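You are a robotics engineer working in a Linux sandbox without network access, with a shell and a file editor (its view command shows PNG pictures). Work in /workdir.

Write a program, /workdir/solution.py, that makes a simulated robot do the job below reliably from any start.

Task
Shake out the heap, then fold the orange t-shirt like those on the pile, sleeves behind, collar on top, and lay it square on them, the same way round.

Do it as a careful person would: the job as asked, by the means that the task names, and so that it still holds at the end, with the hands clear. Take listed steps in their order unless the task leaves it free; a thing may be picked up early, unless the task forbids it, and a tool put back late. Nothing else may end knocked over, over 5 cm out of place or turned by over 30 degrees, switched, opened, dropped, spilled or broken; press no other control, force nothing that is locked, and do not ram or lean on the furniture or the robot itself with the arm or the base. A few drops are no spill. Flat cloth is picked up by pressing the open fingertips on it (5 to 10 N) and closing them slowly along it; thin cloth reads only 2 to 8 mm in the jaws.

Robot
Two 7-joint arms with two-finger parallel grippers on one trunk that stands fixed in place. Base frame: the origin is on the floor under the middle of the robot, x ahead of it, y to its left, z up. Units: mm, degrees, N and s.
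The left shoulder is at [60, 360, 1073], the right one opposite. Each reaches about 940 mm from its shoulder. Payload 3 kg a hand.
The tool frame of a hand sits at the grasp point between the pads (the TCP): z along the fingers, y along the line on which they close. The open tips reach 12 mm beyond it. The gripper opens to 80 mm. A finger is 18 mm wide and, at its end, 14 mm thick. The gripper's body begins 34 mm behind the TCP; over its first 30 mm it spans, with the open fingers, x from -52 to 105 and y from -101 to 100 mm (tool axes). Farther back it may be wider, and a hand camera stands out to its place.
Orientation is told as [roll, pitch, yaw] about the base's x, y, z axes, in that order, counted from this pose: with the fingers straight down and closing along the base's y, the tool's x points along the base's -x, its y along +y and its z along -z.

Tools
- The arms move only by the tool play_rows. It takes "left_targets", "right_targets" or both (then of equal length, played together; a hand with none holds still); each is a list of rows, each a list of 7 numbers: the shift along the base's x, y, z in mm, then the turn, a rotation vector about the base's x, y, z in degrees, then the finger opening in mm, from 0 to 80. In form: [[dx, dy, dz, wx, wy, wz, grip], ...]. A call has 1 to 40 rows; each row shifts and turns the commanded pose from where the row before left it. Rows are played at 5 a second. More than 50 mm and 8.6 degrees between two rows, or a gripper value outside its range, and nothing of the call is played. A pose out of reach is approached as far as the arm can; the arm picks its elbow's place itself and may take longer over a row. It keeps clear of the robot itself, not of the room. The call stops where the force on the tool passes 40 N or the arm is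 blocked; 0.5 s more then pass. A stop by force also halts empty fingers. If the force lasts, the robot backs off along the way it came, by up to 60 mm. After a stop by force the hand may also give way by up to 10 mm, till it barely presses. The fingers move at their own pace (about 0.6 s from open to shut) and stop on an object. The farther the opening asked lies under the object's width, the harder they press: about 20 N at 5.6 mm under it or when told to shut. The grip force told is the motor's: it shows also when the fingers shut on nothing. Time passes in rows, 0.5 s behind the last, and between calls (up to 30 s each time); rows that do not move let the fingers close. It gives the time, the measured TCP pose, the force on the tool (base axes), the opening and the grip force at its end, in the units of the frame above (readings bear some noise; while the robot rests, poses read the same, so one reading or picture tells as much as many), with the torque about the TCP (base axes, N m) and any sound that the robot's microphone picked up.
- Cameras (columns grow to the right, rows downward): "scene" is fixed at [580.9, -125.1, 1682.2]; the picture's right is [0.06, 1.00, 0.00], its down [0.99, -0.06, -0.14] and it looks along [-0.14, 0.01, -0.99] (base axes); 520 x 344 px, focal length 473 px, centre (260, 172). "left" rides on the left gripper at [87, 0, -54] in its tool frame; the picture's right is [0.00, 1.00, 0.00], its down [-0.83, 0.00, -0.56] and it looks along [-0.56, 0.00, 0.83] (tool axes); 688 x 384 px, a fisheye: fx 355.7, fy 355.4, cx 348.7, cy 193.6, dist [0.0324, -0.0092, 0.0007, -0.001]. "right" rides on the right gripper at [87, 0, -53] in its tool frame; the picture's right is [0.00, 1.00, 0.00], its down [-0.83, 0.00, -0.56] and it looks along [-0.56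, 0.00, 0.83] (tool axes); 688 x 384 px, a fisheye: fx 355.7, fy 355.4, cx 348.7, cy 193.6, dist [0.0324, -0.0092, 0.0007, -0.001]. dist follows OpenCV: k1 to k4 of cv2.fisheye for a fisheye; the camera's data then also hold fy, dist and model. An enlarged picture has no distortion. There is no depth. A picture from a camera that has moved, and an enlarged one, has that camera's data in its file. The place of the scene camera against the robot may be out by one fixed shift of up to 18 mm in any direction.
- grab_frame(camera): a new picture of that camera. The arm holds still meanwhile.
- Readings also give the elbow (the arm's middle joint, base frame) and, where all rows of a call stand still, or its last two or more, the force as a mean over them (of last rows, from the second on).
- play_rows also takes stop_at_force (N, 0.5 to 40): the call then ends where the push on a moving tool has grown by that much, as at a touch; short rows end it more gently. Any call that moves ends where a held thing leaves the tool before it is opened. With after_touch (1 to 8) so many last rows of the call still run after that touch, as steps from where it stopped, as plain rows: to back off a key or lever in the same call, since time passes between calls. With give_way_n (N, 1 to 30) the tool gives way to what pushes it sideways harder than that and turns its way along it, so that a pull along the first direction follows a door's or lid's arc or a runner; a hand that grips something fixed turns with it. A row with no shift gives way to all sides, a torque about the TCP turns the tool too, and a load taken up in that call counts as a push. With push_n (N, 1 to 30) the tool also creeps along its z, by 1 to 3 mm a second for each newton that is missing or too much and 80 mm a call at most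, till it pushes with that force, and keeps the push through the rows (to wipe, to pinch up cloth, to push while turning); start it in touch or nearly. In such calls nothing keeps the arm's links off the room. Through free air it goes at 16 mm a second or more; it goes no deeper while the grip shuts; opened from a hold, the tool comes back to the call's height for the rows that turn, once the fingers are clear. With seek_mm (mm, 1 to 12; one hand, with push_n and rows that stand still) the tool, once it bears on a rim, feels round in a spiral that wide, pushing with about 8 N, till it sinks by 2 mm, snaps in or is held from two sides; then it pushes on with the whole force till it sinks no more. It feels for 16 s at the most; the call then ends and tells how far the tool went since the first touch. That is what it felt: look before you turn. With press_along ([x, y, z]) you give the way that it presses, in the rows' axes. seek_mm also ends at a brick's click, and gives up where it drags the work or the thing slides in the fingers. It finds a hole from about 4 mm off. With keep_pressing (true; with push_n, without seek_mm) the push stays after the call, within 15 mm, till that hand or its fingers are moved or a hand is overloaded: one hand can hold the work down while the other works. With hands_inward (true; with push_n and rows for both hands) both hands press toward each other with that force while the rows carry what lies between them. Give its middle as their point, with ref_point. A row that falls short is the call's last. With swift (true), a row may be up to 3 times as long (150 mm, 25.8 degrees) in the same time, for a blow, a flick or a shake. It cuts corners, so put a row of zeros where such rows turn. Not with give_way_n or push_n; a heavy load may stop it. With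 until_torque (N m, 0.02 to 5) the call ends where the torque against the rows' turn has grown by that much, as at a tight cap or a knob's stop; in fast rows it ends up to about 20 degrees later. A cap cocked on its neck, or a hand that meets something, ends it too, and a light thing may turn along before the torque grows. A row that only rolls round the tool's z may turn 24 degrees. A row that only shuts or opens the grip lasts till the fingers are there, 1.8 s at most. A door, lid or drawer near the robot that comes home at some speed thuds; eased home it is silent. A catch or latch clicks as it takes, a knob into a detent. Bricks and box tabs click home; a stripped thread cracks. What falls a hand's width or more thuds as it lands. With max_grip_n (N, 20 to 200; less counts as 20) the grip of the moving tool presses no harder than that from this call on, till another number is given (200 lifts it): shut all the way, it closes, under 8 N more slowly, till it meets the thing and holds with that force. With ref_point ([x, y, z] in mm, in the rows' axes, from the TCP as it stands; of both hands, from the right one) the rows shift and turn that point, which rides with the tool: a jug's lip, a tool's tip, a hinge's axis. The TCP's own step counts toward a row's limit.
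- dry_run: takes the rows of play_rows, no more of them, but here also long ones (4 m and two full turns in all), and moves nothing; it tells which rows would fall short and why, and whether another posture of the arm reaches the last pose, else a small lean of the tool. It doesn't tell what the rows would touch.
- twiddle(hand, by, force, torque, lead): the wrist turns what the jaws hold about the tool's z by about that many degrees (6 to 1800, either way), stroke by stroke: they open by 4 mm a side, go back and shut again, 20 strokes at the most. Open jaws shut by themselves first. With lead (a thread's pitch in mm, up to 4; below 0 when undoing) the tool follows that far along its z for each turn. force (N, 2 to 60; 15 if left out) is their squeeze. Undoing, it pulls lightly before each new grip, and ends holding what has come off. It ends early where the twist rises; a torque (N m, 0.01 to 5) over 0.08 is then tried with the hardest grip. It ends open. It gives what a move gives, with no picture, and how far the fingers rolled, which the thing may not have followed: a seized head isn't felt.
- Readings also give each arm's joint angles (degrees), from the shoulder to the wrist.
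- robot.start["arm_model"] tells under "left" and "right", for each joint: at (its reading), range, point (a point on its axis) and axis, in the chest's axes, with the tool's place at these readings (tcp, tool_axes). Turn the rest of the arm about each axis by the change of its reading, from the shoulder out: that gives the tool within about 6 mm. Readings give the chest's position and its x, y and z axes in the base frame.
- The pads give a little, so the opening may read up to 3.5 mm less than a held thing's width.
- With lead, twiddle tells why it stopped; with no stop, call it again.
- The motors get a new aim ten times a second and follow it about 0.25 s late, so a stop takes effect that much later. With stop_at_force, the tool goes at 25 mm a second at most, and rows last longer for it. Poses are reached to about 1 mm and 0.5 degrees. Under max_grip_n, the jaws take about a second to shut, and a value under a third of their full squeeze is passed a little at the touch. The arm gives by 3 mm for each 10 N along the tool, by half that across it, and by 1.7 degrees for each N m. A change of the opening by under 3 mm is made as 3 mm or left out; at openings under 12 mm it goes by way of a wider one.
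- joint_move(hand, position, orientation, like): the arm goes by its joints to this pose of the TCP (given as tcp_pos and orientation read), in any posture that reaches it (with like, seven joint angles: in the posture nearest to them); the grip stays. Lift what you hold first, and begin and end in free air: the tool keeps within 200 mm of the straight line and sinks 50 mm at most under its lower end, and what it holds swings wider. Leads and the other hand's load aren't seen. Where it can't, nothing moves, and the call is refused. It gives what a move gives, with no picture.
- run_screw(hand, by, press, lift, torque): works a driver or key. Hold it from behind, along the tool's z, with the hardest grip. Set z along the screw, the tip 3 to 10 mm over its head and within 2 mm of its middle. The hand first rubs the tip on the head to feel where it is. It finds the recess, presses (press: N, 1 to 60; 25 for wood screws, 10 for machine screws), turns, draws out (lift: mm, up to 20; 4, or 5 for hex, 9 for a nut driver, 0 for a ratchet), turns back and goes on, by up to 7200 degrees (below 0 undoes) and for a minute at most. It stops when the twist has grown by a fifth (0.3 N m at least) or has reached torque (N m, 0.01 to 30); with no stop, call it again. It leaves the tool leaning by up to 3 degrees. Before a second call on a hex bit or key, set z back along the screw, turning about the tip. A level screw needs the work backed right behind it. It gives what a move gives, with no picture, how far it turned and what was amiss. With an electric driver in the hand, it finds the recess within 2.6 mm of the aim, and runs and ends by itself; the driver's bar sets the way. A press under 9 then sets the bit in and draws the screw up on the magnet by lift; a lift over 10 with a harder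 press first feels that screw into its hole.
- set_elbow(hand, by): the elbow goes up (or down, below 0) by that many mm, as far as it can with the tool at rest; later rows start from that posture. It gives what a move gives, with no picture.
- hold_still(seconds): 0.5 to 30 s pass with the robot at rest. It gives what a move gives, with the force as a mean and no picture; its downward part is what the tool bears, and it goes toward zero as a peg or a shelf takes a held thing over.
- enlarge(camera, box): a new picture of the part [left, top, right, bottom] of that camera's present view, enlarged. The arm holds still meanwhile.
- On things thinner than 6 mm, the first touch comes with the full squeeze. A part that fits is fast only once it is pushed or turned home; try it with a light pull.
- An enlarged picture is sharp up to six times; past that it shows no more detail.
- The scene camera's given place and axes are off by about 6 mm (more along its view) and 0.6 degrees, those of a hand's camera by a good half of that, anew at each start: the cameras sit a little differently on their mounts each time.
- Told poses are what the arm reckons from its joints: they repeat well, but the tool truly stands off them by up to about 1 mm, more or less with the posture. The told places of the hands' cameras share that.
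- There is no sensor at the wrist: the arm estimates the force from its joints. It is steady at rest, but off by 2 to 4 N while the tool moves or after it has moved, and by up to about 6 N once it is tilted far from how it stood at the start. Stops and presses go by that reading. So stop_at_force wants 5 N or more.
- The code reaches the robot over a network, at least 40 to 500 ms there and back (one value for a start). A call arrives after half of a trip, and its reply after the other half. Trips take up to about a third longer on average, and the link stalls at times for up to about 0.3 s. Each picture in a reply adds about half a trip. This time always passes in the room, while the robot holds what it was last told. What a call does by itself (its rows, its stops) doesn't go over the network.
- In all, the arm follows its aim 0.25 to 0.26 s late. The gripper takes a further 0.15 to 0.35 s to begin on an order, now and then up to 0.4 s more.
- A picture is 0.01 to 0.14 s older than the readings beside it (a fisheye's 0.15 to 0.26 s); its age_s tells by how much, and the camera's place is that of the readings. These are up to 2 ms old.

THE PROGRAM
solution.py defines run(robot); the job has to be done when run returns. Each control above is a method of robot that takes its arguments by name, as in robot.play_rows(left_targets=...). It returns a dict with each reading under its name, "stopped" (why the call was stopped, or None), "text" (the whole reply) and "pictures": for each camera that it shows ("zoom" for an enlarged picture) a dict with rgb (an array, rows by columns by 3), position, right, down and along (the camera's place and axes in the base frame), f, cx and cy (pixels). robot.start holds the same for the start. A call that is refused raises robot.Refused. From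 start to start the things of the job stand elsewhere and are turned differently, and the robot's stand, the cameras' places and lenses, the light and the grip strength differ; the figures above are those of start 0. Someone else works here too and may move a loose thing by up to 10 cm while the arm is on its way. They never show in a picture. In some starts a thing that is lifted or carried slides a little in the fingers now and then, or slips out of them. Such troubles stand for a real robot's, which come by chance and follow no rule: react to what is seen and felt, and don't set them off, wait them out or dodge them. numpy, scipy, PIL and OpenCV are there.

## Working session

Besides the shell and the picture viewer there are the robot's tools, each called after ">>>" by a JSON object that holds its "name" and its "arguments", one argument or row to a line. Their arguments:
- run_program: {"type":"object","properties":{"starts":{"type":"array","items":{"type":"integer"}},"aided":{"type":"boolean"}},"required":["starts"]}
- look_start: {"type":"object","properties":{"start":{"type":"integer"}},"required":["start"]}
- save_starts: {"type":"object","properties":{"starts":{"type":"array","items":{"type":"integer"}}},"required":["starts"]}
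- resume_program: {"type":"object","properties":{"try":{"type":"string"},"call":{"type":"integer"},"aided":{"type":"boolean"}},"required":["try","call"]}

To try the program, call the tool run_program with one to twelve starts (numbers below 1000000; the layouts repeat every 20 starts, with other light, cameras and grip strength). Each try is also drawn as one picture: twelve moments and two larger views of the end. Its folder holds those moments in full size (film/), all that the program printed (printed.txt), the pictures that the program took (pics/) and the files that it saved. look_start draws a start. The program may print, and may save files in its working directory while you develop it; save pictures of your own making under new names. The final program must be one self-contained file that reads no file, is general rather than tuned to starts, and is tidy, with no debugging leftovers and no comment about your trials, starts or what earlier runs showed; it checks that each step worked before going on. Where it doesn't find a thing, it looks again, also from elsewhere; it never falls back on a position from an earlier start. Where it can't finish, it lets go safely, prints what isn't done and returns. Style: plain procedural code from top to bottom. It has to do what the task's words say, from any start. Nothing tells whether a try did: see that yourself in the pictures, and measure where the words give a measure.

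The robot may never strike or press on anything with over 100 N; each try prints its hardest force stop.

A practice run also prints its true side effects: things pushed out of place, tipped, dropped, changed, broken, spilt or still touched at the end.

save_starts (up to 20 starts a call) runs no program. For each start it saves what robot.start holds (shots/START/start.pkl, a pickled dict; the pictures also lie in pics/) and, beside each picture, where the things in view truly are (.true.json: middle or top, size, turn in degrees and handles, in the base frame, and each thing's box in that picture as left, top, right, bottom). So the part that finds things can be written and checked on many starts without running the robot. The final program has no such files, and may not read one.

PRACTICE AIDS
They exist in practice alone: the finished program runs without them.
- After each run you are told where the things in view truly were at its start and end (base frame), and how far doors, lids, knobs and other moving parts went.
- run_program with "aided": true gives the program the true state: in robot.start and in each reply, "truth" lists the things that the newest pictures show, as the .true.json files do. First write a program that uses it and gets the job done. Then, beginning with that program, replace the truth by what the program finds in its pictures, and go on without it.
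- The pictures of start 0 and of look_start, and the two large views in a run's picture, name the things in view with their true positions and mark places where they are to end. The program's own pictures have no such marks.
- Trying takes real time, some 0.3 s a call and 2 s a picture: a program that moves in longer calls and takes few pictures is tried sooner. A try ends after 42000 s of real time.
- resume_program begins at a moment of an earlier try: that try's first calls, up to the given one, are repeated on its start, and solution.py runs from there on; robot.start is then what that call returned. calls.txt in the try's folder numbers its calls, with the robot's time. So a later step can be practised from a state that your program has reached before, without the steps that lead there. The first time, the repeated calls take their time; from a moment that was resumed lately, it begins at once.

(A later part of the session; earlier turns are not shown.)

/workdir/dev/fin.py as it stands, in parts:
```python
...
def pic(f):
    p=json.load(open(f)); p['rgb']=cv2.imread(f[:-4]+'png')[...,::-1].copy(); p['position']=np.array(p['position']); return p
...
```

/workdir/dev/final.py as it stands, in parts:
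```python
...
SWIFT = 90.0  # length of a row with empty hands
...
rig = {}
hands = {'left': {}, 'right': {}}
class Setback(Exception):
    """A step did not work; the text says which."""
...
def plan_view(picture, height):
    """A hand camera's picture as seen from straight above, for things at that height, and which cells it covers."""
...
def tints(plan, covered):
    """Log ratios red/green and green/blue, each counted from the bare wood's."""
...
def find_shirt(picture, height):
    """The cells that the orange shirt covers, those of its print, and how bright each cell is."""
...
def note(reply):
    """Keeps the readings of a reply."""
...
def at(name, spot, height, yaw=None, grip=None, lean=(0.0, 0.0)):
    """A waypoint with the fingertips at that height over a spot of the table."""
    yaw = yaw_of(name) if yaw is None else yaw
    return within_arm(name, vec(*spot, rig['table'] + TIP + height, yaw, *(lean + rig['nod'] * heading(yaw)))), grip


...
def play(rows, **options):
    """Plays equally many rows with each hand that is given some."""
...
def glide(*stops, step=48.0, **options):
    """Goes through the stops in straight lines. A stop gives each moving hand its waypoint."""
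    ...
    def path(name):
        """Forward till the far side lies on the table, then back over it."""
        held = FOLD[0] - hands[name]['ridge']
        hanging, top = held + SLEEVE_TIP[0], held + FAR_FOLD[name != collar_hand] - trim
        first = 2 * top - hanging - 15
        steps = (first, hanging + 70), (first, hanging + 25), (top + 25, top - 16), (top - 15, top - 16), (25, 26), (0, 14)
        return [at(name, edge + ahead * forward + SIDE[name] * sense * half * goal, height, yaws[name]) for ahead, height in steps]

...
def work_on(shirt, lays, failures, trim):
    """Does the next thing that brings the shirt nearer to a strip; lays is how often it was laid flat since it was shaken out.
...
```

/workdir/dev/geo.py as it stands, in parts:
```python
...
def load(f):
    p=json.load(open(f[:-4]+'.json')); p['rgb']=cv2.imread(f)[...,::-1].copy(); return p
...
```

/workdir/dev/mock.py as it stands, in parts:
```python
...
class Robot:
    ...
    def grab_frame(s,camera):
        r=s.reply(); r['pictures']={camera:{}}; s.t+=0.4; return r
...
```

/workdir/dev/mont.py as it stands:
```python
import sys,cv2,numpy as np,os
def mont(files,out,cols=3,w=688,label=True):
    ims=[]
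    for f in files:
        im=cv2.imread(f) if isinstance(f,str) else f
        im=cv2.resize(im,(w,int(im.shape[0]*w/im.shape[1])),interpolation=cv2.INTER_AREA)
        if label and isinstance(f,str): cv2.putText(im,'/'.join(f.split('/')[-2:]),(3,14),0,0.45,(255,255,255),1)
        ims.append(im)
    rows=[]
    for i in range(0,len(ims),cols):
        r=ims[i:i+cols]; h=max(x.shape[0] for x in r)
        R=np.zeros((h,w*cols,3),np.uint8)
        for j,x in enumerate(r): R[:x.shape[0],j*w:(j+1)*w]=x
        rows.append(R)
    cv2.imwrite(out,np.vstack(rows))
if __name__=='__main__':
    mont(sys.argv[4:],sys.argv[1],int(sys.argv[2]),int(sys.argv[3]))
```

View /tmp/m.png

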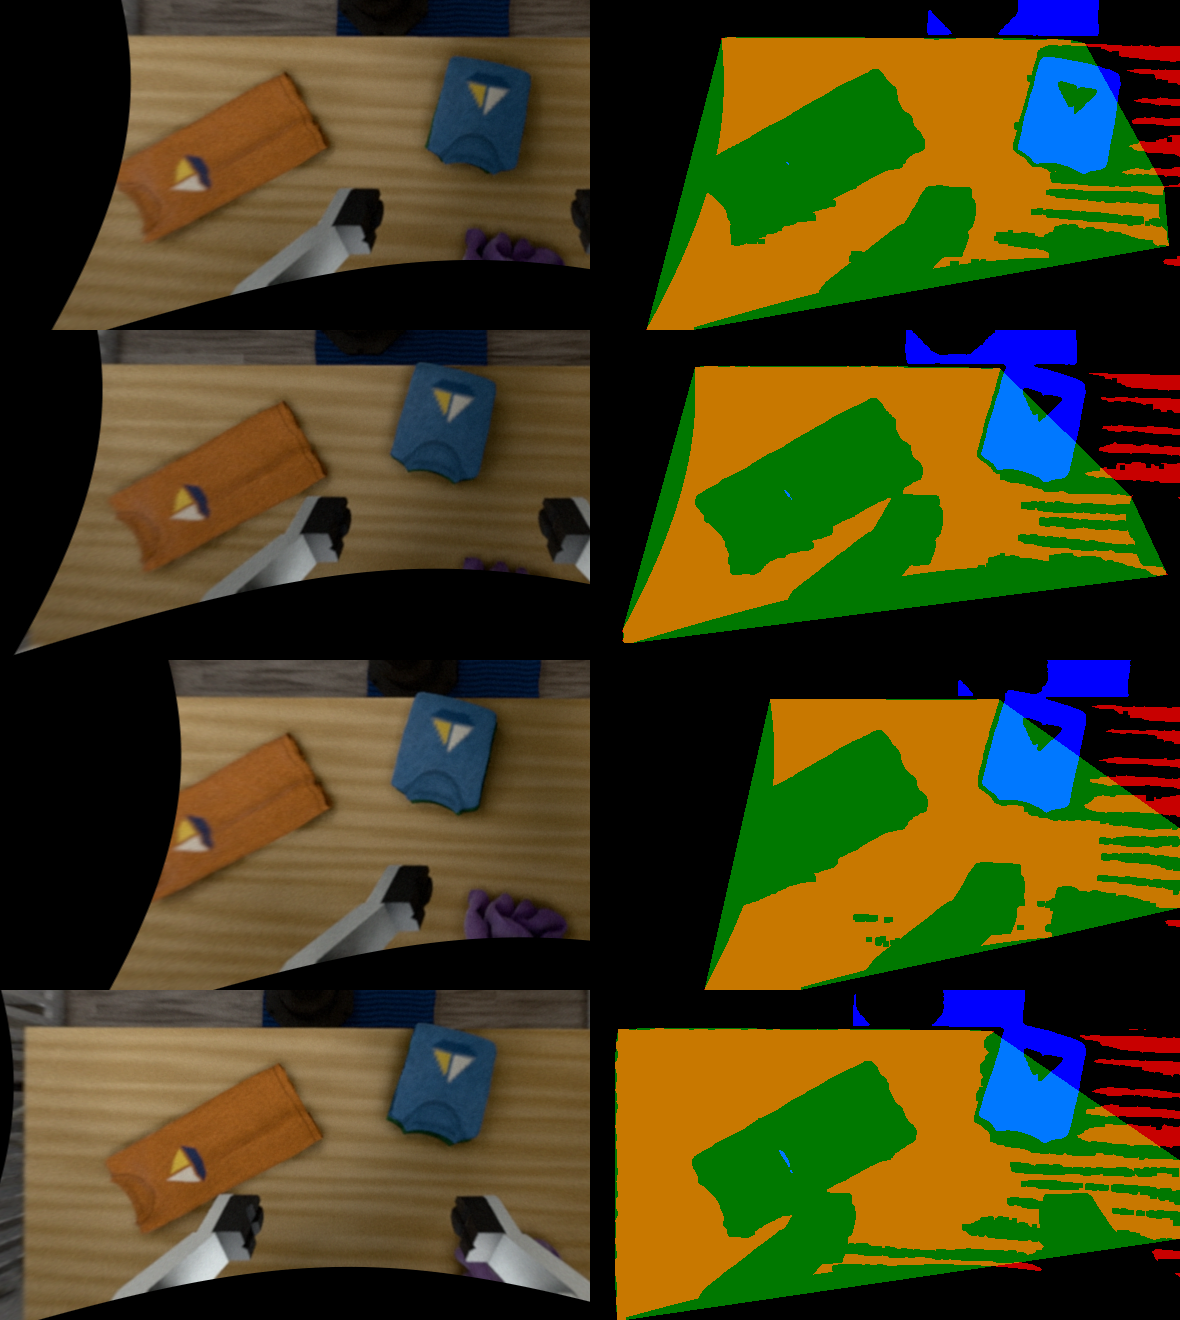

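```bash
cd /workdir; for s in 144 140 136; do echo == $s; python3 - <<E
L=[l.split() for l in open('runs/026_start$s/calls.txt')]
t=0;o=[]
for l in L:
    o.append('%s:%s%.1f'%(l[0],{'play_rows':'','hold_still':'h','grab_frame':'G','joint_move':'J'}[l[3]],float(l[1])-t)); t=float(l[1])
print(' '.join(o))
E
done; ls dev/r*.py dev/z_dev.py; cat dev/r4.py; cat dev/z_dev.py | head -80
```

```text
== 144
1:2.0 2:5.1 3:0.8 4:1.9 5:5.1 6:0.9 7:2.2 8:h1.1 9:G0.1 10:2.3 11:1.3 12:8.0 13:0.9 14:4.0 15:2.0 16:4.2 17:G0.1 18:2.0 19:2.1 20:2.4 21:1.3 22:3.2 23:1.0 24:4.5 25:2.0 26:4.3 27:G0.1 28:2.3 29:1.1 30:2.8 31:1.0 32:2.8 33:2.1 34:3.9 35:2.1 36:2.8 37:h1.1 38:G0.0 39:4.2 40:1.9 41:2.7 42:1.8 43:0.9 44:1.2 45:0.9 46:5.2 47:1.1 48:3.0 49:2.1 50:4.2 51:2.0 52:2.9 53:h1.1 54:G0.0 55:3.2 56:1.2 57:3.6 58:1.5 59:1.2 60:0.8 61:4.7 62:1.5 63:3.0 64:2.1 65:4.6 66:2.1 67:2.7 68:h1.1 69:G0.1 70:2.0 71:h1.1 72:G0.1 73:2.1 74:4.6 75:0.9 76:1.6 77:h1.1 78:G0.1 79:4.3 80:2.6 81:2.6 82:1.6 83:2.6 84:h1.1 85:G0.0 86:5.5 87:1.3 88:1.4 89:4.1 90:1.0 91:4.9 92:3.8 93:h1.7 94:3.9 95:2.7 96:2.4 97:2.7 98:J4.7 99:h1.1 100:1.5 101:1.4 102:1.1 103:1.2 104:1.4 105:1.0 106:1.3 107:1.4 108:0.9 109:1.2 110:1.5 111:h1.1 112:G0.1 113:1.8 114:h1.1 115:G0.1 116:4.6 117:2.7 118:2.6 119:2.3 120:2.5 121:h1.1 122:G0.1 123:1.1 124:h1.0 125:G0.1 126:1.5 127:h1.1
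== 140
1:2.0 2:5.1 3:0.9 4:2.0 5:5.0 6:0.8 7:2.3 8:h1.1 9:G0.2 10:2.5 11:1.3 12:2.8 13:1.0 14:4.5 15:2.0 16:4.4 17:G0.1 18:2.1 19:1.3 20:6.0 21:1.2 22:3.2 23:2.2 24:3.8 25:2.0 26:2.2 27:h1.1 28:G0.1 29:3.4 30:1.4 31:4.9 32:5.8 33:1.1 34:3.1 35:2.0 36:4.2 37:1.7 38:2.7 39:h1.2 40:G0.1 41:3.2 42:1.2 43:11.9 44:1.0 45:3.2 46:2.0 47:4.5 48:1.8 49:2.8 50:h1.1 51:G0.1 52:2.3 53:h1.1 54:G0.2 55:2.1 56:4.9 57:0.8 58:1.7 59:h1.3 60:G0.1 61:3.3 62:2.7 63:2.9 64:1.6 65:2.4 66:h1.1 67:G0.1 68:5.1 69:1.6 70:1.2 71:4.2 72:1.1 73:5.2 74:2.8 75:h1.8 76:3.6 77:7.2 78:1.8 79:2.9 80:J2.5 81:J3.1 82:h1.1 83:1.6 84:1.4 85:1.0 86:1.3 87:1.4 88:1.1 89:1.2 90:1.4 91:1.0 92:1.1 93:1.4 94:h1.1 95:G0.1 96:1.2 97:h1.1 98:G0.1 99:4.1 100:2.7 101:3.5 102:1.6 103:2.0 104:h1.1 105:G0.2 106:1.1 107:h1.1 108:G0.1 109:1.6 110:h1.1
== 136
1:1.9 2:5.1 3:1.6 4:1.9 5:5.1 6:0.7 7:3.0 8:h1.1 9:G0.1 10:2.3 11:1.3 12:2.8 13:1.1 14:4.2 15:2.0 16:4.9 17:G0.0 18:3.0 19:2.1 20:2.4 21:1.1 22:2.8 23:1.0 24:4.4 25:2.0 26:4.4 27:G0.1 28:2.0 29:2.1 30:2.3 31:1.2 32:2.8 33:1.0 34:4.5 35:2.0 36:4.2 37:G0.0 38:2.0 39:1.2 40:2.8 41:1.4 42:3.6 43:2.7 44:3.9 45:2.2 46:2.0 47:h1.1 48:G0.0 49:3.3 50:1.4 51:1.7 52:2.0 53:1.0 54:3.1 55:1.9 56:4.2 57:2.1 58:2.6 59:J2.3 60:h1.1 61:G0.1 62:3.0 63:1.2 64:3.1 65:1.5 66:2.6 67:1.9 68:4.1 69:2.5 70:2.9 71:h1.0 72:G0.1 73:3.5 74:1.2 75:3.1 76:1.5 77:2.9 78:2.1 79:4.3 80:2.0 81:2.9 82:h1.1 83:G0.1 84:2.9 85:1.4 86:4.2 87:1.0 88:2.7 89:2.2 90:4.5 91:2.1 92:2.7 93:h1.1 94:G0.0 95:2.2 96:h1.0 97:G0.1 98:2.1 99:4.8 100:0.9 101:1.6 102:h1.1 103:G0.0 104:4.8 105:2.7 106:1.7 107:2.3 108:2.4 109:h1.1 110:G0.0 111:4.9 112:1.4 113:1.2 114:6.1 115:1.0 116:3.8 117:3.6 118:h1.7 119:4.4 120:7.1 121:2.3 122:2.6 123:J5.7 124:h1.1 125:1.6 126:1.1 127:1.0 128:1.2 129:1.2 130:1.7 131:1.9 132:1.3 133:1.8 134:0.9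 135:1.4 136:h1.1 137:G0.1 138:1.0 139:h1.1 140:G0.1 141:4.4 142:2.6 143:1.8 144:1.5 145:2.4 146:h1.1 147:G0.0 148:1.1 149:h1.1 150:G0.0 151:1.7 152:h1.0
dev/r1.py
dev/r2.py
dev/r3.py
dev/r4.py
dev/rp.py
dev/z_dev.py


def run(robot):
    global call
    rig.update(robot=robot, clock=0.0, nod=0.0, table=738.0, pile=43.0, place=vec(605.9, 282.6, -1.8), home=vec(653, 435, 0), size=vec(217, 180))
    note(robot.start)
    for hand in hands.values():
        hand.update(grip=80.0)
    real = call
    def logged(control, **a):
        t = rig['clock']
        r = real(control, **a)
        if control == 'play_rows':
            n = 'left'
            print('%.1f s' % (rig['clock'] - t), np.round(hands[n]['pose']).astype(int).tolist(), 'F', r[n + '_wrist_force'], 'J', np.round(r[n + '_joint angles']).astype(int).tolist(), (r['stopped'] or '')[:80])
        return r
    call = logged
    push_pile_home()
    print(rig['place'], flaws_on_pile())


# ---------------------------------------------------------------- dev
import pickle, time, traceback, sys
DEV = {'n': 0, 't0': time.time(), 'truth': {}, 'tag': 'start', 'round': 0}
STARTS = {0: [627, 122, 1006], 1: [618, 158, 1015], 2: [581, 116, 1105], 3: [679, 44, 1062], 4: [407, 55, 1051], 5: [478, 78, 1003], 6: [664, 152, 1054], 7: [561, 141, 1084], 8: [522, 151, 1047], 9: [581, 108, 1013], 10: [534, 130, 1033], 11: [478, 81, 1011], 12: [526, 98, 1112], 13: [678, 135, 1110], 14: [629, 152, 1067], 15: [407, 56, 1072], 16: [536, 118, 1042], 17: [596, 154, 1105], 18: [630, 117, 1096], 19: [538, 139, 1008]}

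def fmt(x):
    if isinstance(x, (np.ndarray, list, tuple)):
        return '[' + ','.join(fmt(y) for y in x) + ']'
    if isinstance(x, (float, np.floating)):
        return '%.3f' % x if 0 < abs(x) < 1 else ('%.1f' % x if abs(x) < 100 else '%.0f' % x)
    return str(x)

def real():
    return time.time() - DEV['t0']

def log(*a):
    with open('log.txt', 'a') as f:
        f.write('%4.0f %5.1f ' % (real(), rig.get('clock', 0)) + ' '.join(fmt(x) for x in a) + '\n')

def hook(name, before=None, after=None):
    f = globals()[name]
    def g(*a, **k):
        if before: before(*a, **k)
        r = f(*a, **k)
        if after:
            q = after(r, *a, **k)
            if q is not None: return q
        return r
    globals()[name] = g

def noted(reply, *a):
    global LAST_ROUND, TIME_LIMIT
    DEV['last'] = reply
    for t in reply.get('truth') or []:
        DEV['truth'][t['name'][:5] + ('_top' if t['name'].startswith('folded') and t['centre'][2] > 765 else '')] = t
    if real() > DEV['no_round']: LAST_ROUND = 0
    if real() > DEV['no_step']: TIME_LIMIT = 0
hook('note', after=noted)

_play = play
def play(rows, **options):
    f = sys._getframe(1); who = []
    while f and len(who) < 3 and f.f_code.co_name != 'run':
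        if f.f_code.co_name != 'g': who.append(f.f_code.co_name)
        f = f.f_back
    want = {n: hands[n]['pose'][:3] + np.sum(np.array(rows[n], float)[:, :3], 0) for n in rows}
    try:
        _play(rows, **options)
    except Setback as e:
        log('   STOP' if 'feel' not in who else '   touch', '<'.join(who), str(e), *[(n[0], hands[n]['pose'][:3]) for n in rows])
        raise
    r = DEV['last']
    log('   ', '<'.join(who), *['%s %s miss %.0f gap %.1f F %s J %s' % (n[0].upper(), fmt(hands[n]['pose'][:3]), np.linalg.norm(want[n] - hands[n]['pose'][:3]), hands[n]['gap'], fmt(np.round(r[n + '_wrist_force']).astype(int)), fmt(np.round(r[n + '_joint angles']).astype(int))) for n in rows])

def save(p, tag):
    DEV['n'] += 1
    pickle.dump((p, dict(DEV['truth'])), open('%02d_%s.pkl' % (DEV['n'], tag), 'wb'))
    t = DEV['truth'].get('small', {})
    log('pic', DEV['n'], tag, *[t.get(k) for k in ('own_corners', 'neck', 'lies_open', 'top_z')])

def peek(tag, cams):
    for c in cams:
        save(note(rig['robot'].grab_frame(camera=c))['pictures'][c], tag + '_' + c)

def stage(tag, then=None):
    def before(*a, **k):
        DEV['tag'] = tag; log('STAGE', tag)
    def after(*a, **k):
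        if then: DEV['tag'] = then
    return dict(before=before, after=after)

def truth_pile():
    P = DEV['truth'].get('folde_top')
    return P and vec(*P['centre'][:2], P['yaw'] + 90)

def measured(m, shirt, collar):
    t = DEV['truth'].get('small')
    frame = np.array([m['collar'], across(m['collar'])])
```

```bash
cd /workdir; cat > dev/p2.py <<'E'
import sys; sys.path.insert(0,'/workdir/dev')
from fin import *
p=pic('/workdir/runs/026_start132/pics/134_left.json')
plan,cov=plan_view(p,776); red,yel=tints(plan,cov)
wood=cov&(red>-0.2)&(red<0.1)&(np.abs(yel)<0.18); med=np.median(plan[wood,0])
for nm,(i,j) in dict(shade1=(70,520),shade2=(90,560),shade3=(170,470),shade4=(200,450),lit=(60,200),floor=(15,200),floor2=(15,520),mat=(25,400),pile=(110,430)).items():
    s=np.s_[i-5:i+6,j-8:j+9]; print(nm,'red %.2f..%.2f yel %.2f..%.2f bright %.2f'%(red[s].min(),red[s].max(),yel[s].min(),yel[s].max(),plan[s][...,0].mean()/med),plan[s].mean((0,1)).round())
E
python3 dev/p2.py; ls runs | sed 's/_.*//' | sort | uniq -c | tr '\n' ' '; ls shots | wc -l
```

```text
shade1 red 0.00..0.06 yel 0.04..0.29 bright 0.86 [108.  85.  47.]
shade2 red 0.03..0.08 yel 0.18..0.26 bright 0.85 [107.  82.  40.]
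shade3 red -0.01..0.03 yel 0.00..0.13 bright 0.83 [104.  84.  51.]
shade4 red -0.01..0.06 yel -0.01..0.22 bright 0.82 [103.  83.  48.]
lit red -0.03..0.01 yel -0.08..-0.01 bright 1.25 [157. 130.  86.]
floor red -0.13..-0.10 yel -0.37..-0.32 bright 0.73 [93. 85. 78.]
floor2 red -0.07..0.02 yel -0.25..-0.12 bright 0.48 [60. 50. 39.]
mat red -1.54..-1.22 yel -1.24..-1.06 bright 0.01 [ 1. 17. 41.]
pile red -1.04..-0.74 yel -0.81..-0.74 bright 0.22 [28. 58. 84.]
      1 003       4 004       1 005      12 006       1 007       1 008      12 009      12 010      12 011      12 012      12 013       6 014      12 015      12 016      12 017      12 018      12 019       1 020      12 021       1 022       1 023      12 024       1 025      12 026 20
```

```bash
cd /workdir; cat > dev/r5.py <<'E'


def run(robot):
    global call
    rig.update(robot=robot, clock=0.0, nod=0.0, table=738.0, pile=43.0)
    note(robot.start)
    for hand in hands.values():
        hand.update(grip=80.0)
    real = call
    def logged(control, **a):
        t = rig['clock']
        r = real(control, **a)
        if control == 'play_rows':
            print('%.1f s' % (rig['clock'] - t), {k: v for k, v in a.items() if 'targets' not in k}, (r['stopped'] or ''))
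            for n in hands:
                if n + '_targets' in a:
                    print('    ', n[0], np.round(hands[n]['pose']).astype(int).tolist(), 'gap', hands[n]['gap'], 'F', r[n + '_wrist_force'], 'M', r[n + '_moment'], 'J', np.round(r[n + '_joint angles']).astype(int).tolist())
            if r['stopped']:
                print(r['text'])
                for c in hands:
                    real('grab_frame', camera=c)
                real('grab_frame', camera='scene')
        return r
    call = logged
    global shake
    def shake(*a):
        raise Setback('enough')
    shirt = find_shirt(robot.start['pictures']['right'], rig['table'] + 8)
    try:
        work_on(shirt, 0, 0, 0.0)
    except Setback as e:
        print(e)
E
cat dev/final.py dev/r5.py > solution.py
```

```text
(no output)
```

>>> {"name": "resume_program", "arguments": {
  "try": "026_start144",
  "call": 38
}}

```text
start 144: the program ran to its end; ended at 107 s after 5 calls; force stops 0; side effects: kid tee is still touched; picture: runs/027_start144/film.png
truly, at the start (base frame, mm): small t-shirt middle [615.0, -127.0, 775.0], its own corners (two of the hem, then the upper outer ends) [[622.0, -83.0, 741.0], [642.0, -133.0, 742.0], [624.0, -243.0, 741.0], [557.0, -87.0, 741.0]], the middle of its top edge [614.0, -156.0, 796.0], 18% lying open
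truly, at the end (base frame, mm): small t-shirt middle [747.0, -4.0, 1050.0], its own corners (two of the hem, then the upper outer ends) [[770.0, -216.0, 1182.0], [720.0, -214.0, 952.0], [730.0, 100.0, 816.0], [773.0, 89.0, 1079.0]], the middle of its top edge [753.0, 183.0, 1063.0], 17% lying open
3.6 s {'swift': True} 
     l [716, -20, 865, -138, 0, 0] gap 58.1 F [1.7, 1.8, 2.2] M [-0.24, 0.12, 0.01] J [12, 56, 29, 68, -27, 62, -96]
     r [476, -256, 865, 92, 0, 0] gap 57.6 F [0.9, 0.9, -1.4] M [-0.06, 0.06, 0.09] J [6, 3, 8, 151, -1, 25, -78]
1.1 s {} 
     l [716, -21, 766, -138, 0, 0] gap 58.1 F [0.7, 2.5, 2.2] M [-0.31, 0.11, -0.11] J [14, 66, 26, 65, -29, 55, -96]
     r [474, -257, 765, 92, 0, 0] gap 57.6 F [-0.4, 0.3, 0.0] M [0.11, -0.1, 0.08] J [8, 22, 4, 148, -8, 10, -72]
11.4 s {'push_n': 7} 
     l [716, -21, 755, -138, 0, 0] gap 3.6 F [-0.6, 1.8, 5.3] M [-0.11, -0.07, -0.1] J [14, 67, 25, 64, -29, 54, -96]
     r [475, -256, 752, 92, 0, 0] gap 3.4 F [-1.5, 0.9, 7.1] M [-0.05, 0.14, 0.02] J [9, 24, 3, 148, -9, 8, -71]
1.0 s {} 
     l [714, -20, 769, -138, 0, 0] gap 3.6 F [-1.4, 3.1, 2.5] M [-0.29, -0.24, -0.01] J [14, 65, 26, 66, -29, 55, -96]
     r [474, -256, 768, 92, 0, 0] gap 3.4 F [-0.3, 0.7, -0.5] M [-0.04, 0.0, -0.04] J [8, 21, 4, 149, -8, 10, -72]
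3.4 s {} 
     l [760, 139, 1183, -93, 6, -2] gap 3.6 F [-0.1, -0.2, 0.7] M [-0.04, -0.02, -0.11] J [4, 35, 24, 56, -14, 86, -69]
     r [760, -209, 1183, 138, 2, 0] gap 3.4 F [1.0, 2.0, -0.9] M [-0.12, -0.02, 0.08] J [4, 33, 14, 56, -8, 90, -122]
enough
```

```bash
cd /workdir; cat > dev/r6.py <<'E'


def run(robot):
    print(robot.start.get('stopped')); print(robot.start['text'][:1800])
    for c in ('left', 'right', 'scene'):
        robot.grab_frame(camera=c)
E
cat dev/r6.py > solution.py
```

```text
(no output)
```

>>> {"name": "resume_program", "arguments": {
  "try": "026_start144",
  "call": 41
}}

```text
start 144: the program ran to its end; ended at 96 s after 3 calls; force stops 1, the hardest at 75 N; side effects: kid tee is still touched; picture: runs/028_start144/film.png
truly, at the start (base frame, mm): small t-shirt middle [615.0, -127.0, 775.0], its own corners (two of the hem, then the upper outer ends) [[622.0, -83.0, 741.0], [642.0, -133.0, 742.0], [624.0, -243.0, 741.0], [557.0, -87.0, 741.0]], the middle of its top edge [614.0, -156.0, 796.0], 18% lying open
truly, at the end (base frame, mm): small t-shirt middle [559.0, -22.0, 748.0], its own corners (two of the hem, then the upper outer ends) [[477.0, -271.0, 750.0], [568.0, -34.0, 744.0], [493.0, 232.0, 758.0], [757.0, -132.0, 748.0]], the middle of its top edge [668.0, 103.0, 742.0], 62% lying open
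stopped in row 11 (right hand): the force on the tool passed its limit at 75 N (the readings are from after the stop); the commanded pose is now the measured one
clock: 95.7
left_tcp_pos: [714.7, -20.1, 755.3]
left_orientation: [0.0, -0.3, -138.5]
left_wrist_force: [-3.0, -0.3, 3.3]
left_moment: [-0.11, -0.21, 0.1]
left_finger_gap: 0.0
left_grip_force: 20.1
left_joint angles: [13.9, 66.9, 25.4, 64.7, -28.8, 54.3, -96.2]
left_elbow: [362.0, 248.9, 1128.0]
right_tcp_pos: [475.0, -256.6, 752.5]
right_orientation: [-0.1, 0.0, 93.4]
right_wrist_force: [0.4, 0.7, -2.7]
right_moment: [0.05, 0.08, 0.19]
right_finger_gap: 3.6
right_grip_force: 34.4
right_joint angles: [9.1, 24.1, 3.0, 147.8, -8.8, 8.2, -72.8]
right_elbow: [261.0, -323.1, 1328.0]
left joints allow a turn about the tool's z of: [120.0, -240.0]
right joints allow a turn about the tool's z of: [250.0, -180.0]
chest position: [0.1, 0.0, 1073.0]
chest axes: [[1.0, 0.0, 0.0], [0.0, 1.0, 0.0], [0.0, 0.0, 1.0]]
stops so far: 1, the hardest at 75 N
stopped in row 11 (right hand): the force on the tool passed its limit at 75 N (the readings are from after the stop); the commanded pose is now the measured one
```

```bash
cd /workdir; cp dev/final_026.py solution.py; grep -H "STOP" runs/*/log.txt | cut -c1-260 | sed 's/a move was stopped: stopped in//; s/the force on the tool passed its limit//; s/(the readings are from after the stop); the commanded pose is now the measured one//' | head -70; grep -c press_and_close runs/*/log.txt | awk -F: '{s+=$2} END {print s}'; grep -m6 press_and_close runs/018_start*/log.txt | head -8 | cut -c1-260
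```

```text
runs/010_start4/log.txt:4338 224.1    STOP pinch_once<pinch<lay_and_fold  row 4 (left hand):  at 40 N  [l,[435
runs/010_start5/log.txt:1048  47.7    STOP pinch_once<pinch<shake_out  row 2 (left hand): the held thing left the tool; the commanded pose is now the measured one [l,[508,101,769]]
runs/010_start9/log.txt:1068  47.1    STOP glide<trail_out<shake_out  row 10 (left hand): the held thing left the tool; the commanded pose is now the measured one [l,[458,-158,1176]] [r,[430,-500,1079]]
runs/011_start10/log.txt: 209  14.2    STOP pinch_once<pinch<shake_out  row 6 (right hand): the held thing left the tool; the commanded pose is now the measured one [r,[562,-114,764]]
runs/011_start10/log.txt:3064 181.0    STOP glide<pinch_once<pinch  row 7 (right hand):  at 75 N (the readings are from after the stop) (hand on the other arm); the commanded pose is now the m
runs/011_start10/log.txt:3084 189.1    STOP glide<pinch_once<pinch  row 7 (right hand):  at 66 N (the readings are from after the stop) (hand on the other arm); the commanded pose is now the m
runs/011_start10/log.txt:3104 197.1    STOP glide<pinch_once<pinch  row 7 (right hand):  at 75 N  [l,[428,88.9
runs/011_start10/log.txt:3127 204.8    STOP glide<pinch_once<pinch  row 7 (left hand):  at 106 N (the readings are from after the stop) (hand on the other arm); the commanded pose is now the m
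runs/011_start2/log.txt:1539  69.8    STOP pinch_once<pinch<shake_out  row 7 (left hand): the held thing left the tool; the commanded pose is now the measured one [l,[631,-44.9,760]]
runs/011_start4/log.txt:1789 114.0    STOP glide<pinch_once<pinch  row 7 (right hand):  at 57 N  [l,[400,138,9
runs/011_start4/log.txt:1805 121.3    STOP glide<pinch_once<pinch  row 7 (right hand):  at 52 N  [l,[404,148,9
runs/011_start4/log.txt:1823 128.7    STOP glide<pinch_once<pinch  row 7 (right hand):  at 71 N  [l,[405,153,9
runs/011_start4/log.txt:1839 136.1    STOP glide<pinch_once<pinch  row 7 (right hand):  at 95 N (the readings are from after the stop) (hand on the other arm); the commanded pose is now the me
runs/011_start4/log.txt:1856 144.1    STOP glide<pinch_once<pinch  row 7 (right hand):  at 52 N (the readings are from after the stop) (hand on the other arm); the commanded pose is now the me
runs/011_start4/log.txt:1875 151.8    STOP glide<pinch_once<pinch  row 7 (left hand):  at 81 N (the readings are from after the stop) (hand on the other arm); the commanded pose is now the mea
runs/011_start4/log.txt:1892 159.4    STOP glide<pinch_once<pinch  row 7 (right hand):  at 82 N (the readings are from after the stop) (hand on the other arm); the commanded pose is now the me
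runs/011_start4/log.txt:1909 167.1    STOP glide<pinch_once<pinch  row 7 (right hand):  at 53 N  [l,[408,156,9
runs/011_start4/log.txt:1922 174.2    STOP glide<pinch_once<pinch  row 7 (right hand):  at 59 N  [l,[405,148,9
runs/011_start4/log.txt:1936 181.3    STOP glide<pinch_once<pinch  row 7 (right hand):  at 88 N (the readings are from after the stop) (hand on the other arm); the commanded pose is now the me
runs/011_start4/log.txt:1952 188.5    STOP glide<pinch_once<pinch  row 7 (right hand):  at 55 N  [l,[405,148,9
runs/011_start4/log.txt:1970 195.7    STOP glide<pinch_once<pinch  row 7 (right hand):  at 72 N (the readings are from after the stop) (hand on the other arm); the commanded pose is now the me
runs/011_start4/log.txt:1989 203.1    STOP glide<pinch_once<pinch  row 7 (right hand):  at 50 N (the readings are from after the stop) (hand on the other arm); the commanded pose is now the me
runs/011_start5/log.txt:1554  97.1    STOP glide<pinch_once<pinch  row 12 (right hand):  at 65 N (the readings are from after the stop) (hand on the other arm); the commanded pose is now the m
runs/011_start5/log.txt:1575 107.7    STOP glide<pinch_once<pinch  row 12 (right hand):  at 48 N (the readings are from after the stop) (hand on the other arm); the commanded pose is now the m
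runs/011_start5/log.txt:1603 121.1    STOP glide<pinch_once<pinch  row 3 (left hand): the arm was blocked (hand on the other arm); the commanded pose is now the measured one [l,[401,34.6,880]] [r,[422,-91.8,891]]
runs/011_start5/log.txt:1624 129.5    STOP glide<pinch_once<pinch  row 3 (right hand):  at 55 N (the readings are from after the stop) (hand on the other arm); the commanded pose is now the me
runs/011_start5/log.txt:1644 137.9    STOP glide<pinch_once<pinch  row 3 (left hand): the arm was blocked (hand on the other arm); the commanded pose is now the measured one [l,[400,29.6,875]] [r,[421,-96.5,886]]
runs/011_start5/log.txt:1667 148.1    STOP glide<pinch_once<pinch  row 3 (right hand):  at 40 N (the readings are from after the stop) (hand on the other arm); the commanded pose is now the me
runs/011_start5/log.txt:1685 157.8    STOP glide<pinch_once<pinch  row 12 (left hand):  at 56 N (the readings are from after the stop) (hand on the other arm); the commanded pose is now the me
runs/011_start5/log.txt:1703 168.2    STOP glide<pinch_once<pinch  row 3 (left hand): the arm was blocked (hand on the other arm); the commanded pose is now the measured one [l,[401,32.8,884]] [r,[423,-96.5,896]]
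runs/011_start5/log.txt:1722 178.0    STOP glide<pinch_once<pinch  row 3 (left hand): the arm was blocked (hand on the other arm); the commanded pose is now the measured one [l,[401,33.5,886]] [r,[422,-98.4,898]]
runs/011_start5/log.txt:1740 187.9    STOP glide<pinch_once<pinch  row 12 (right hand):  at 74 N (the readings are from after the stop) (hand on the other arm); the commanded pose is now the m
runs/011_start5/log.txt:1762 197.5    STOP glide<pinch_once<pinch  row 3 (right hand):  at 54 N (the readings are from after the stop) (hand on the other arm); the commanded pose is now the me
runs/011_start5/log.txt:1782 206.2    STOP glide<pinch_once<pinch  row 12 (left hand):  at 123 N (the readings are from after the stop) (hand on the other arm); the commanded pose is now the m
runs/011_start6/log.txt:2171 124.5    STOP glide<pinch_once<pinch  row 7 (right hand):  at 58 N  [l,[414,142,8
runs/011_start6/log.txt:2183 131.5    STOP glide<pinch_once<pinch  row 7 (right hand):  at 53 N  [l,[413,116,8
runs/011_start6/log.txt:2426 151.4    STOP glide<lay_flat  row 5 (right hand): the held thing left the tool; the commanded pose is now the measured one [l,[416,113,950]] [r,[416,-174,951]]
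runs/011_start8/log.txt:1372  85.3    STOP glide<pinch_once<pinch  row 11 (right hand):  at 52 N (the readings are from after the stop) (hand on the other arm); the commanded pose is now the m
runs/011_start8/log.txt:1392  93.7    STOP glide<pinch_once<pinch  row 7 (right hand):  at 49 N (the readings are from after the stop) (hand on the other arm); the commanded pose is now the me
runs/011_start8/log.txt:1410 101.3    STOP glide<pinch_once<pinch  row 7 (right hand):  at 62 N  [l,[436,113,9
runs/011_start8/log.txt:1428 109.0    STOP glide<pinch_once<pinch  row 7 (right hand):  at 61 N  [l,[435,111,9
runs/011_start8/log.txt:1445 116.7    STOP glide<pinch_once<pinch  row 7 (right hand):  at 69 N  [l,[434,120,9
runs/011_start8/log.txt:1460 124.3    STOP glide<pinch_once<pinch  row 7 (right hand):  at 57 N (the readings are from after the stop) (hand on the other arm); the commanded pose is now the me
runs/011_start8/log.txt:1478 133.3    STOP glide<pinch_once<pinch  row 1 (left hand): the arm was blocked (hand on the other arm); the commanded pose is now the measured one [l,[439,87.3,916]] [r,[464,-71.2,976]]
runs/011_start8/log.txt:1497 141.8    STOP glide<pinch_once<pinch  row 7 (right hand):  at 66 N  [l,[434,110,9
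runs/011_start8/log.txt:1511 149.7    STOP glide<pinch_once<pinch  row 11 (right hand):  at 59 N  [l,[437,95.4
runs/011_start8/log.txt:1532 159.8    STOP glide<pinch_once<pinch  row 1 (left hand): the arm was blocked (hand on the other arm); the commanded pose is now the measured one [l,[438,88.4,915]] [r,[464,-70.4,976]]
runs/011_start8/log.txt:1550 168.0    STOP glide<pinch_once<pinch  row 7 (right hand):  at 109 N (the readings are from after the stop) (hand on the other arm); the commanded pose is now the m
runs/011_start8/log.txt:1569 176.6    STOP glide<pinch_once<pinch  row 3 (right hand):  at 54 N  [l,[430,55.2,
runs/011_start8/log.txt:1586 184.0    STOP glide<pinch_once<pinch  row 7 (right hand):  at 74 N  [l,[435,113,9
runs/011_start8/log.txt:1608 192.9    STOP glide<pinch_once<pinch  row 3 (right hand):  at 40 N  [l,[428,66.1,
runs/011_start8/log.txt:1630 202.7    STOP glide<pinch_once<pinch  row 3 (right hand):  at 59 N (the readings are from after the stop) (hand on the other arm); the commanded pose is now the me
runs/012_start2/log.txt:3776 211.9    STOP pinch_once<pinch<lay_flat  row 3 (right hand):  at 52 N  [r,[448,-2
runs/012_start5/log.txt:2394 151.0    STOP pinch_once<pinch<fold_sides  row 2 (left hand): the held thing left the tool; the commanded pose is now the measured one [r,[648,-228,767]] [l,[661,135,765]]
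runs/012_start8/log.txt:2847 162.6    STOP glide<drape<fold_in_half  row 2 (left hand): the arm was blocked (arm near the other arm); the commanded pose is now the measured one [l,[797,-64.6,1012]] [r,[660,-129,1014]]
runs/012_start9/log.txt:2928 144.7    STOP pinch_once<pinch<shake_out  row 7 (right hand):  at 42 N  [r,[439,-
runs/013_start1/log.txt:2056  89.9    STOP pinch_once<pinch<lay_flat  row 5 (right hand):  at 40 N  [r,[448,-2
runs/013_start10/log.txt:3648 169.5    STOP glide<lay_flat  row 7 (left hand): the held thing left the tool; the commanded pose is now the measured one [l,[574,152,1016]] [r,[525,-175,1017]]
runs/013_start13/log.txt:2601 130.6    STOP pinch_once<pinch<lay_flat  row 9 (right hand):  at 40 N  [r,[458,-
runs/013_start2/log.txt:3626 178.8    STOP glide<push_pile  row 7 (left hand):  at 40 N  [l,[601,294,762]]
runs/014_start0/log.txt:  25  13.8    STOP   row 14 (right hand): the force on the tool changed by as much as was asked; the commanded pose now lies on the row's line, as far along as the tool got [r,[599,-351,753]]
runs/014_start17/log.txt:  27  16.3    STOP   row 18 (right hand): the force on the tool changed by as much as was asked; the commanded pose now lies on the row's line, as far along as the tool got [r,[600,-350,751]]
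runs/014_start2/log.txt:  28  16.4    STOP   row 18 (right hand): the force on the tool changed by as much as was asked; the commanded pose now lies on the row's line, as far along as the tool got [r,[600,-350,752]]
runs/014_start3/log.txt:  25  14.9    STOP   row 16 (right hand): the force on the tool changed by as much as was asked; the commanded pose now lies on the row's line, as far along as the tool got [r,[600,-351,752]]
runs/014_start4/log.txt:  23  14.7    STOP   row 16 (right hand): the force on the tool changed by as much as was asked; the commanded pose now lies on the row's line, as far along as the tool got [r,[600,-350,752]]
runs/014_start7/log.txt:  28  16.1    STOP   row 18 (right hand): the force on the tool changed by as much as was asked; the commanded pose now lies on the row's line, as far along as the tool got [r,[600,-350,752]]
runs/015_start10/log.txt:3001 147.8    STOP pinch_once<pinch<lay_flat  row 9 (left hand): the held thing left the tool; the commanded pose is now the measured one [l,[427,110,760]] [r,[551,-220,755]]
runs/015_start10/log.txt:5283 275.9    STOP pinch_once<pinch<lay_flat  row 5 (left hand):  at 41 N  [l,[441,19
runs/016_start22/log.txt:1178  83.0    STOP press_and_close<pinch<lay_flat  row 11 (left hand):  at 51 N  [l,[
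runs/016_start25/log.txt:5943 401.6    STOP glide<lay_flat<work_on  row 10 (left hand): the held thing left the tool; the commanded pose is now the measured one [l,[522,129,1140]] [r,[527,-200,1141]]
2529
runs/018_start60/log.txt:  63  26.4     glide<press_and_close<pinch R [563,-60.4,765] miss 1 gap 44.0 F [0,0,1] J [16,37,13,117,-18,28,-52]
runs/018_start60/log.txt: 134  29.6     press_and_close<pinch<shake_out R [563,-60.4,756] miss 10 gap 5.3 F [0,-1,7] J [17,38,13,117,-18,26,-51]
runs/018_start60/log.txt: 164  30.8     press_and_close<pinch<shake_out R [562,-61.2,771] miss 3 gap 5.1 F [1,-1,0] J [16,36,14,118,-18,28,-51]
runs/018_start60/log.txt: 475  46.3     glide<press_and_close<pinch L [520,-52.8,865] miss 1 gap 44.0 F [0,0,0] J [25,29,18,112,-13,41,1]
runs/018_start60/log.txt: 504  47.8     glide<press_and_close<pinch L [520,-52.7,765] miss 0 gap 44.0 F [0,-1,0] J [28,41,14,110,-18,31,3]
runs/018_start60/log.txt: 573  50.9     press_and_close<pinch<shake_out L [522,-54.9,754] miss 11 gap 5.7 F [-1,2,9] J [29,43,13,108,-18,30,4]
runs/018_start61/log.txt:  36  21.9     glide<press_and_close<pinch R [610,-56.4,864] miss 1 gap 43.9 F [1,-1,0] J [15,30,14,110,-11,42,-25]
runs/018_start61/log.txt:  42  23.2     glide<press_and_close<pinch R [610,-57.4,766] miss 1 gap 43.9 F [-1,0,1] J [17,42,11,107,-15,32,-22]
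```

```bash
cd /workdir; cat > dev/p3.py <<'E'
import glob,re,numpy as np
rec=[]
pat=re.compile(r'([LR]) \[([^\]]*)\] miss (\S+) gap (\S+) F \[([^\]]*)\] J \[([^\]]*)\]')
for f in sorted(glob.glob('/workdir/runs/*/log.txt')):
    L=open(f).read().split('\n')
    for i,l in enumerate(L):
        w=l.split()
        if len(w)<4: continue
        stop=w[2]=='STOP'; who=w[3] if stop else w[2]
        if not re.match('(press_and_close|pinch_once)<',who): continue
        pw=L[i-1].split()
        if len(pw)<3 or not re.match('glide<(press_and_close|pinch_once)',pw[2]): continue
        dt=float(w[1])-float(pw[1])
        H=pat.findall(L[i-1])
        if not H: continue
        force=stop and 'limit' in l
        for h in H:
            p=np.array(h[1].split(','),float); J=np.array(h[5].split(','),float)
            r=np.hypot(p[0]-60,p[1]-(360 if h[0]=='L' else -360))
            mine=force and (('left hand' in l)==(h[0]=='L'))
            rec.append((r,J[5],dt,mine,len(H)))
            if mine: print(f.split('/')[-2],h[0],p,'r %.0f'%r,J.astype(int),'dt %.1f'%dt,re.search(r'row \d+',l).group(),re.search(r'at \d+ N',l).group())
R=np.array(rec,float); print(len(R))
for a,b in ((300,400),(400,430),(430,460),(460,500),(500,550),(550,650),(650,750),(750,1000)):
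    s=R[(R[:,0]>=a)&(R[:,0]<b)]
    if len(s): print('r',a,b,'n',len(s),'stops',int(s[:,3].sum()),'J6 %.0f..%.0f'%(s[:,1].min(),s[:,1].max()),'dt median %.1f, >6s %.2f'%(np.median(s[:,2]),(s[:,2]>6).mean()))
for a,b in ((-40,0),(0,6),(6,12),(12,18),(18,25),(25,35),(35,50),(50,100)):
    s=R[(R[:,1]>=a)&(R[:,1]<b)]
    if len(s): print('J6',a,b,'n',len(s),'stops',int(s[:,3].sum()),'r %.0f..%.0f'%(s[:,0].min(),s[:,0].max()),'dt median %.1f, >6s %.2f'%(np.median(s[:,2]),(s[:,2]>6).mean()))
E
python3 dev/p3.py; python3 - <<'E'
import pickle
s=pickle.load(open('/workdir/shots/0/start.pkl','rb'))
for k,v in s['arm_model']['right'].items() if isinstance(s['arm_model']['right'],dict) else enumerate(s['arm_model']['right']): print(k,v)
E
```

```text
010_start4 L [435. 216. 764.] r 402 [ -2  21  16 151 -35  10 -20] dt 6.8 row 4 at 40 N
012_start2 R [ 448. -257.  765.] r 401 [ -7  21  14 152 -33   9 -48] dt 6.4 row 3 at 52 N
012_start9 R [ 439. -219.  765.] r 404 [ 15  20   4 152  -8   8 -70] dt 4.6 row 7 at 42 N
013_start1 R [ 448. -255.  765.] r 402 [ 11  20   2 153  -7   7 -72] dt 4.2 row 5 at 40 N
013_start13 R [ 458. -247.  765.] r 414 [  9  21   4 151 -10   8 -10] dt 4.0 row 9 at 40 N
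015_start10 L [441. 192. 765.] r 416 [-12  25  27 147 -47  15 -10] dt 7.2 row 5 at 41 N
016_start22 L [444. 212. 766.] r 412 [  7  21   9 151 -20   9 -31] dt 3.5 row 11 at 51 N
017_start49 L [438. 215. 765.] r 405 [  7  20   9 152 -23   8 -42] dt 3.0 row 10 at 40 N
017_start49 R [ 442. -262.  764.] r 394 [  8  20   4 154 -11   6 -67] dt 3.3 row 8 at 40 N
018_start63 L [441. 210. 765.] r 409 [  7  21   9 151 -24   9 -32] dt 8.7 row 9 at 46 N
018_start67 R [ 442. -234.  765.] r 402 [ 13  20   4 153  -9   8 -39] dt 7.0 row 4 at 40 N
018_start69 L [449. 214. 765.] r 415 [  4  21  11 150 -24  10 -50] dt 7.1 row 5 at 40 N
018_start69 R [ 436. -243.  765.] r 394 [ 12  19   4 154  -9   6 -44] dt 5.8 row 8 at 47 N
018_start71 L [446. 226. 765.] r 409 [ -4  22  16 150 -33  11 -28] dt 10.2 row 7 at 40 N
1602
r 300 400 n 24 stops 2 J6 6..12 dt median 3.5, >6s 0.21
r 400 430 n 113 stops 12 J6 2..23 dt median 3.6, >6s 0.32
r 430 460 n 43 stops 0 J6 10..25 dt median 4.0, >6s 0.35
r 460 500 n 31 stops 0 J6 13..41 dt median 3.6, >6s 0.23
r 500 550 n 130 stops 0 J6 -3..31 dt median 4.0, >6s 0.31
r 550 650 n 807 stops 0 J6 -1..61 dt median 3.8, >6s 0.28
r 650 750 n 383 stops 0 J6 14..68 dt median 3.6, >6s 0.24
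r 750 1000 n 71 stops 0 J6 30..70 dt median 4.3, >6s 0.44
J6 -40 0 n 14 stops 0 r 533..554 dt median 3.5, >6s 0.00
J6 0 6 n 24 stops 0 r 409..599 dt median 3.6, >6s 0.04
J6 6 12 n 124 stops 13 r 383..539 dt median 3.5, >6s 0.28
J6 12 18 n 64 stops 1 r 394..690 dt median 3.6, >6s 0.33
J6 18 25 n 155 stops 0 r 417..694 dt median 4.0, >6s 0.29
J6 25 35 n 630 stops 0 r 443..869 dt median 3.8, >6s 0.27
J6 35 50 n 450 stops 0 r 474..832 dt median 3.8, >6s 0.32
J6 50 100 n 141 stops 0 r 642..813 dt median 3.6, >6s 0.25
at [-10.7, -12.67, 0.91, 141.4, 0.16, 51.32, -10.16]
range [[-164.0, 164.0], [-99.0, 99.0], [-164.0, 164.0], [6.0, 174.0], [-164.0, 164.0], [-33.0, 179.0], [-209.0, 119.0]]
point [[60.0, -360.0, 0.0], [60.0, -360.0, 0.0], [-8.1, -347.1, 308.3], [71.2, -360.8, 326.4], [417.1, -421.2, 150.5], [417.1, -421.2, 150.5], [503.7, -436.5, 43.4]]
axis [[0.0, 0.0, 1.0], [0.1857, 0.9826, 0.0], [-0.2156, 0.0407, 0.9756], [0.1704, 0.9854, -0.0035], [0.7683, -0.1351, -0.6257], [0.1721, 0.9851, -0.0014], [-0.0011, -0.0012, -1.0]]
slides [False, False, False, False, False, False, False]
tcp [503.6, -436.6, -56.6]
tool_axes [[-1.0, -0.0044, 0.0011], [-0.0044, 1.0, -0.0012], [-0.0011, -0.0012, -1.0]]
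```

```bash
cd /workdir; cat > dev/p4.py <<'E'
import pickle,numpy as np
from scipy.spatial.transform import Rotation as R
M=pickle.load(open('/workdir/shots/0/start.pkl','rb'))['arm_model']['right']
def jac(q):
    P=np.array(M['point'],float);A=np.array(M['axis'],float);t=np.array(M['tcp'],float)
    for i in range(7):
        r=R.from_rotvec(A[i]*np.radians(q[i]-M['at'][i]))
        P[i+1:]=P[i]+r.apply(P[i+1:]-P[i]) if i<6 else P[i+1:]; A[i+1:]=r.apply(A[i+1:]) if i<6 else A[i+1:]; t=P[i]+r.apply(t-P[i])
    return np.vstack([np.cross(A,(t-P)/1000).T,A.T]),t
for q in ([9,24,3,148,-9,8,-72],[11,20,2,153,-7,7,-72],[-7,21,14,152,-33,9,-48],[-12,25,27,147,-47,15,-10],[10,30,3,138,-8,12,-60],[17,38,13,117,-18,26,-51],[14,66,26,65,-29,55,-96]):
    J,t=jac(q); G=np.linalg.pinv(J.T)
    print(q,t.round(),'sv',np.linalg.svd(J)[1].round(3)[-2:],'force gain',np.linalg.norm(G[:3],axis=1).round(1),'torque gain',np.linalg.norm(G[3:],axis=1).round(1),'z compliance',(J[2]**2).sum().round(2))
E
python3 dev/p4.py
cat >> dev/p3.py <<'E'
E
cat > dev/r7.py <<'E'


def run(robot):
    import time
    rig.update(robot=robot, clock=0.0, nod=0.0, table=738.0, pile=43.0)
    note(robot.start)
    for hand in hands.values():
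        hand.update(grip=80.0)
    n = 'right'
    glide({n: at(n, (450, -330), 150, 92)}, step=SWIFT)
    for k in range(24):
        x = (445, 445, 520)[k % 3]
        glide({n: at(n, (x, -330 + k % 5), 40, 92, 58.0)}, {n: at(n, (x, -330 + k % 5), 15, 92, 58.0)})
        t = rig['clock']
        r = call('play_rows', right_targets=[[0, float((-1) ** j), 0, 0, 0, 0, float(o)] for j, o in enumerate(np.r_[np.linspace(58, 0, 11), 0, 0])], push_n=7)
        hands[n]['grip'] = 0.0
        print(x, '%.1f s' % (rig['clock'] - t), np.round(hands[n]['pose'], 1).tolist(), 'F', r[n + '_wrist_force'], 'J', np.round(r[n + '_joint angles']).astype(int).tolist(), (r['stopped'] or '')[:90])
        play({n: [[0, 0, 8, 0, 0, 0, 0], [0, 0, 10, 0, 0, 0, 0]]})
E
cat dev/final.py dev/r7.py > solution.py
```

```text
[9, 24, 3, 148, -9, 8, -72] [ 474. -258. -320.] sv [0.233 0.186] force gain [3.9 3.3 4.5] torque gain [3.5 2.2 0.9] z compliance 0.24
[11, 20, 2, 153, -7, 7, -72] [ 449. -259. -309.] sv [0.227 0.172] force gain [3.8 3.4 4.8] torque gain [4.  2.3 0.9] z compliance 0.22
[-7, 21, 14, 152, -33, 9, -48] [ 446. -262. -309.] sv [0.236 0.099] force gain [4.6 3.3 8.7] torque gain [2.9 3.8 0.9] z compliance 0.19
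[-12, 25, 27, 147, -47, 15, -10] [ 441. -188. -307.] sv [0.227 0.102] force gain [4.5 3.2 8.8] torque gain [1.6 3.7 0.9] z compliance 0.18
[10, 30, 3, 138, -8, 12, -60] [ 523. -241. -333.] sv [0.229 0.227] force gain [4.  3.  3.9] torque gain [2.8 2.  0.9] z compliance 0.3
[17, 38, 13, 117, -18, 26, -51] [ 562.  -56. -313.] sv [0.269 0.198] force gain [4.3 3.2 3.3] torque gain [1.8 2.1 0.9] z compliance 0.45
[14, 66, 26, 65, -29, 55, -96] [ 713.   26. -307.] sv [0.413 0.095] force gain [8.8 5.4 2.7] torque gain [1.6 2.3 1. ] z compliance 0.73
```

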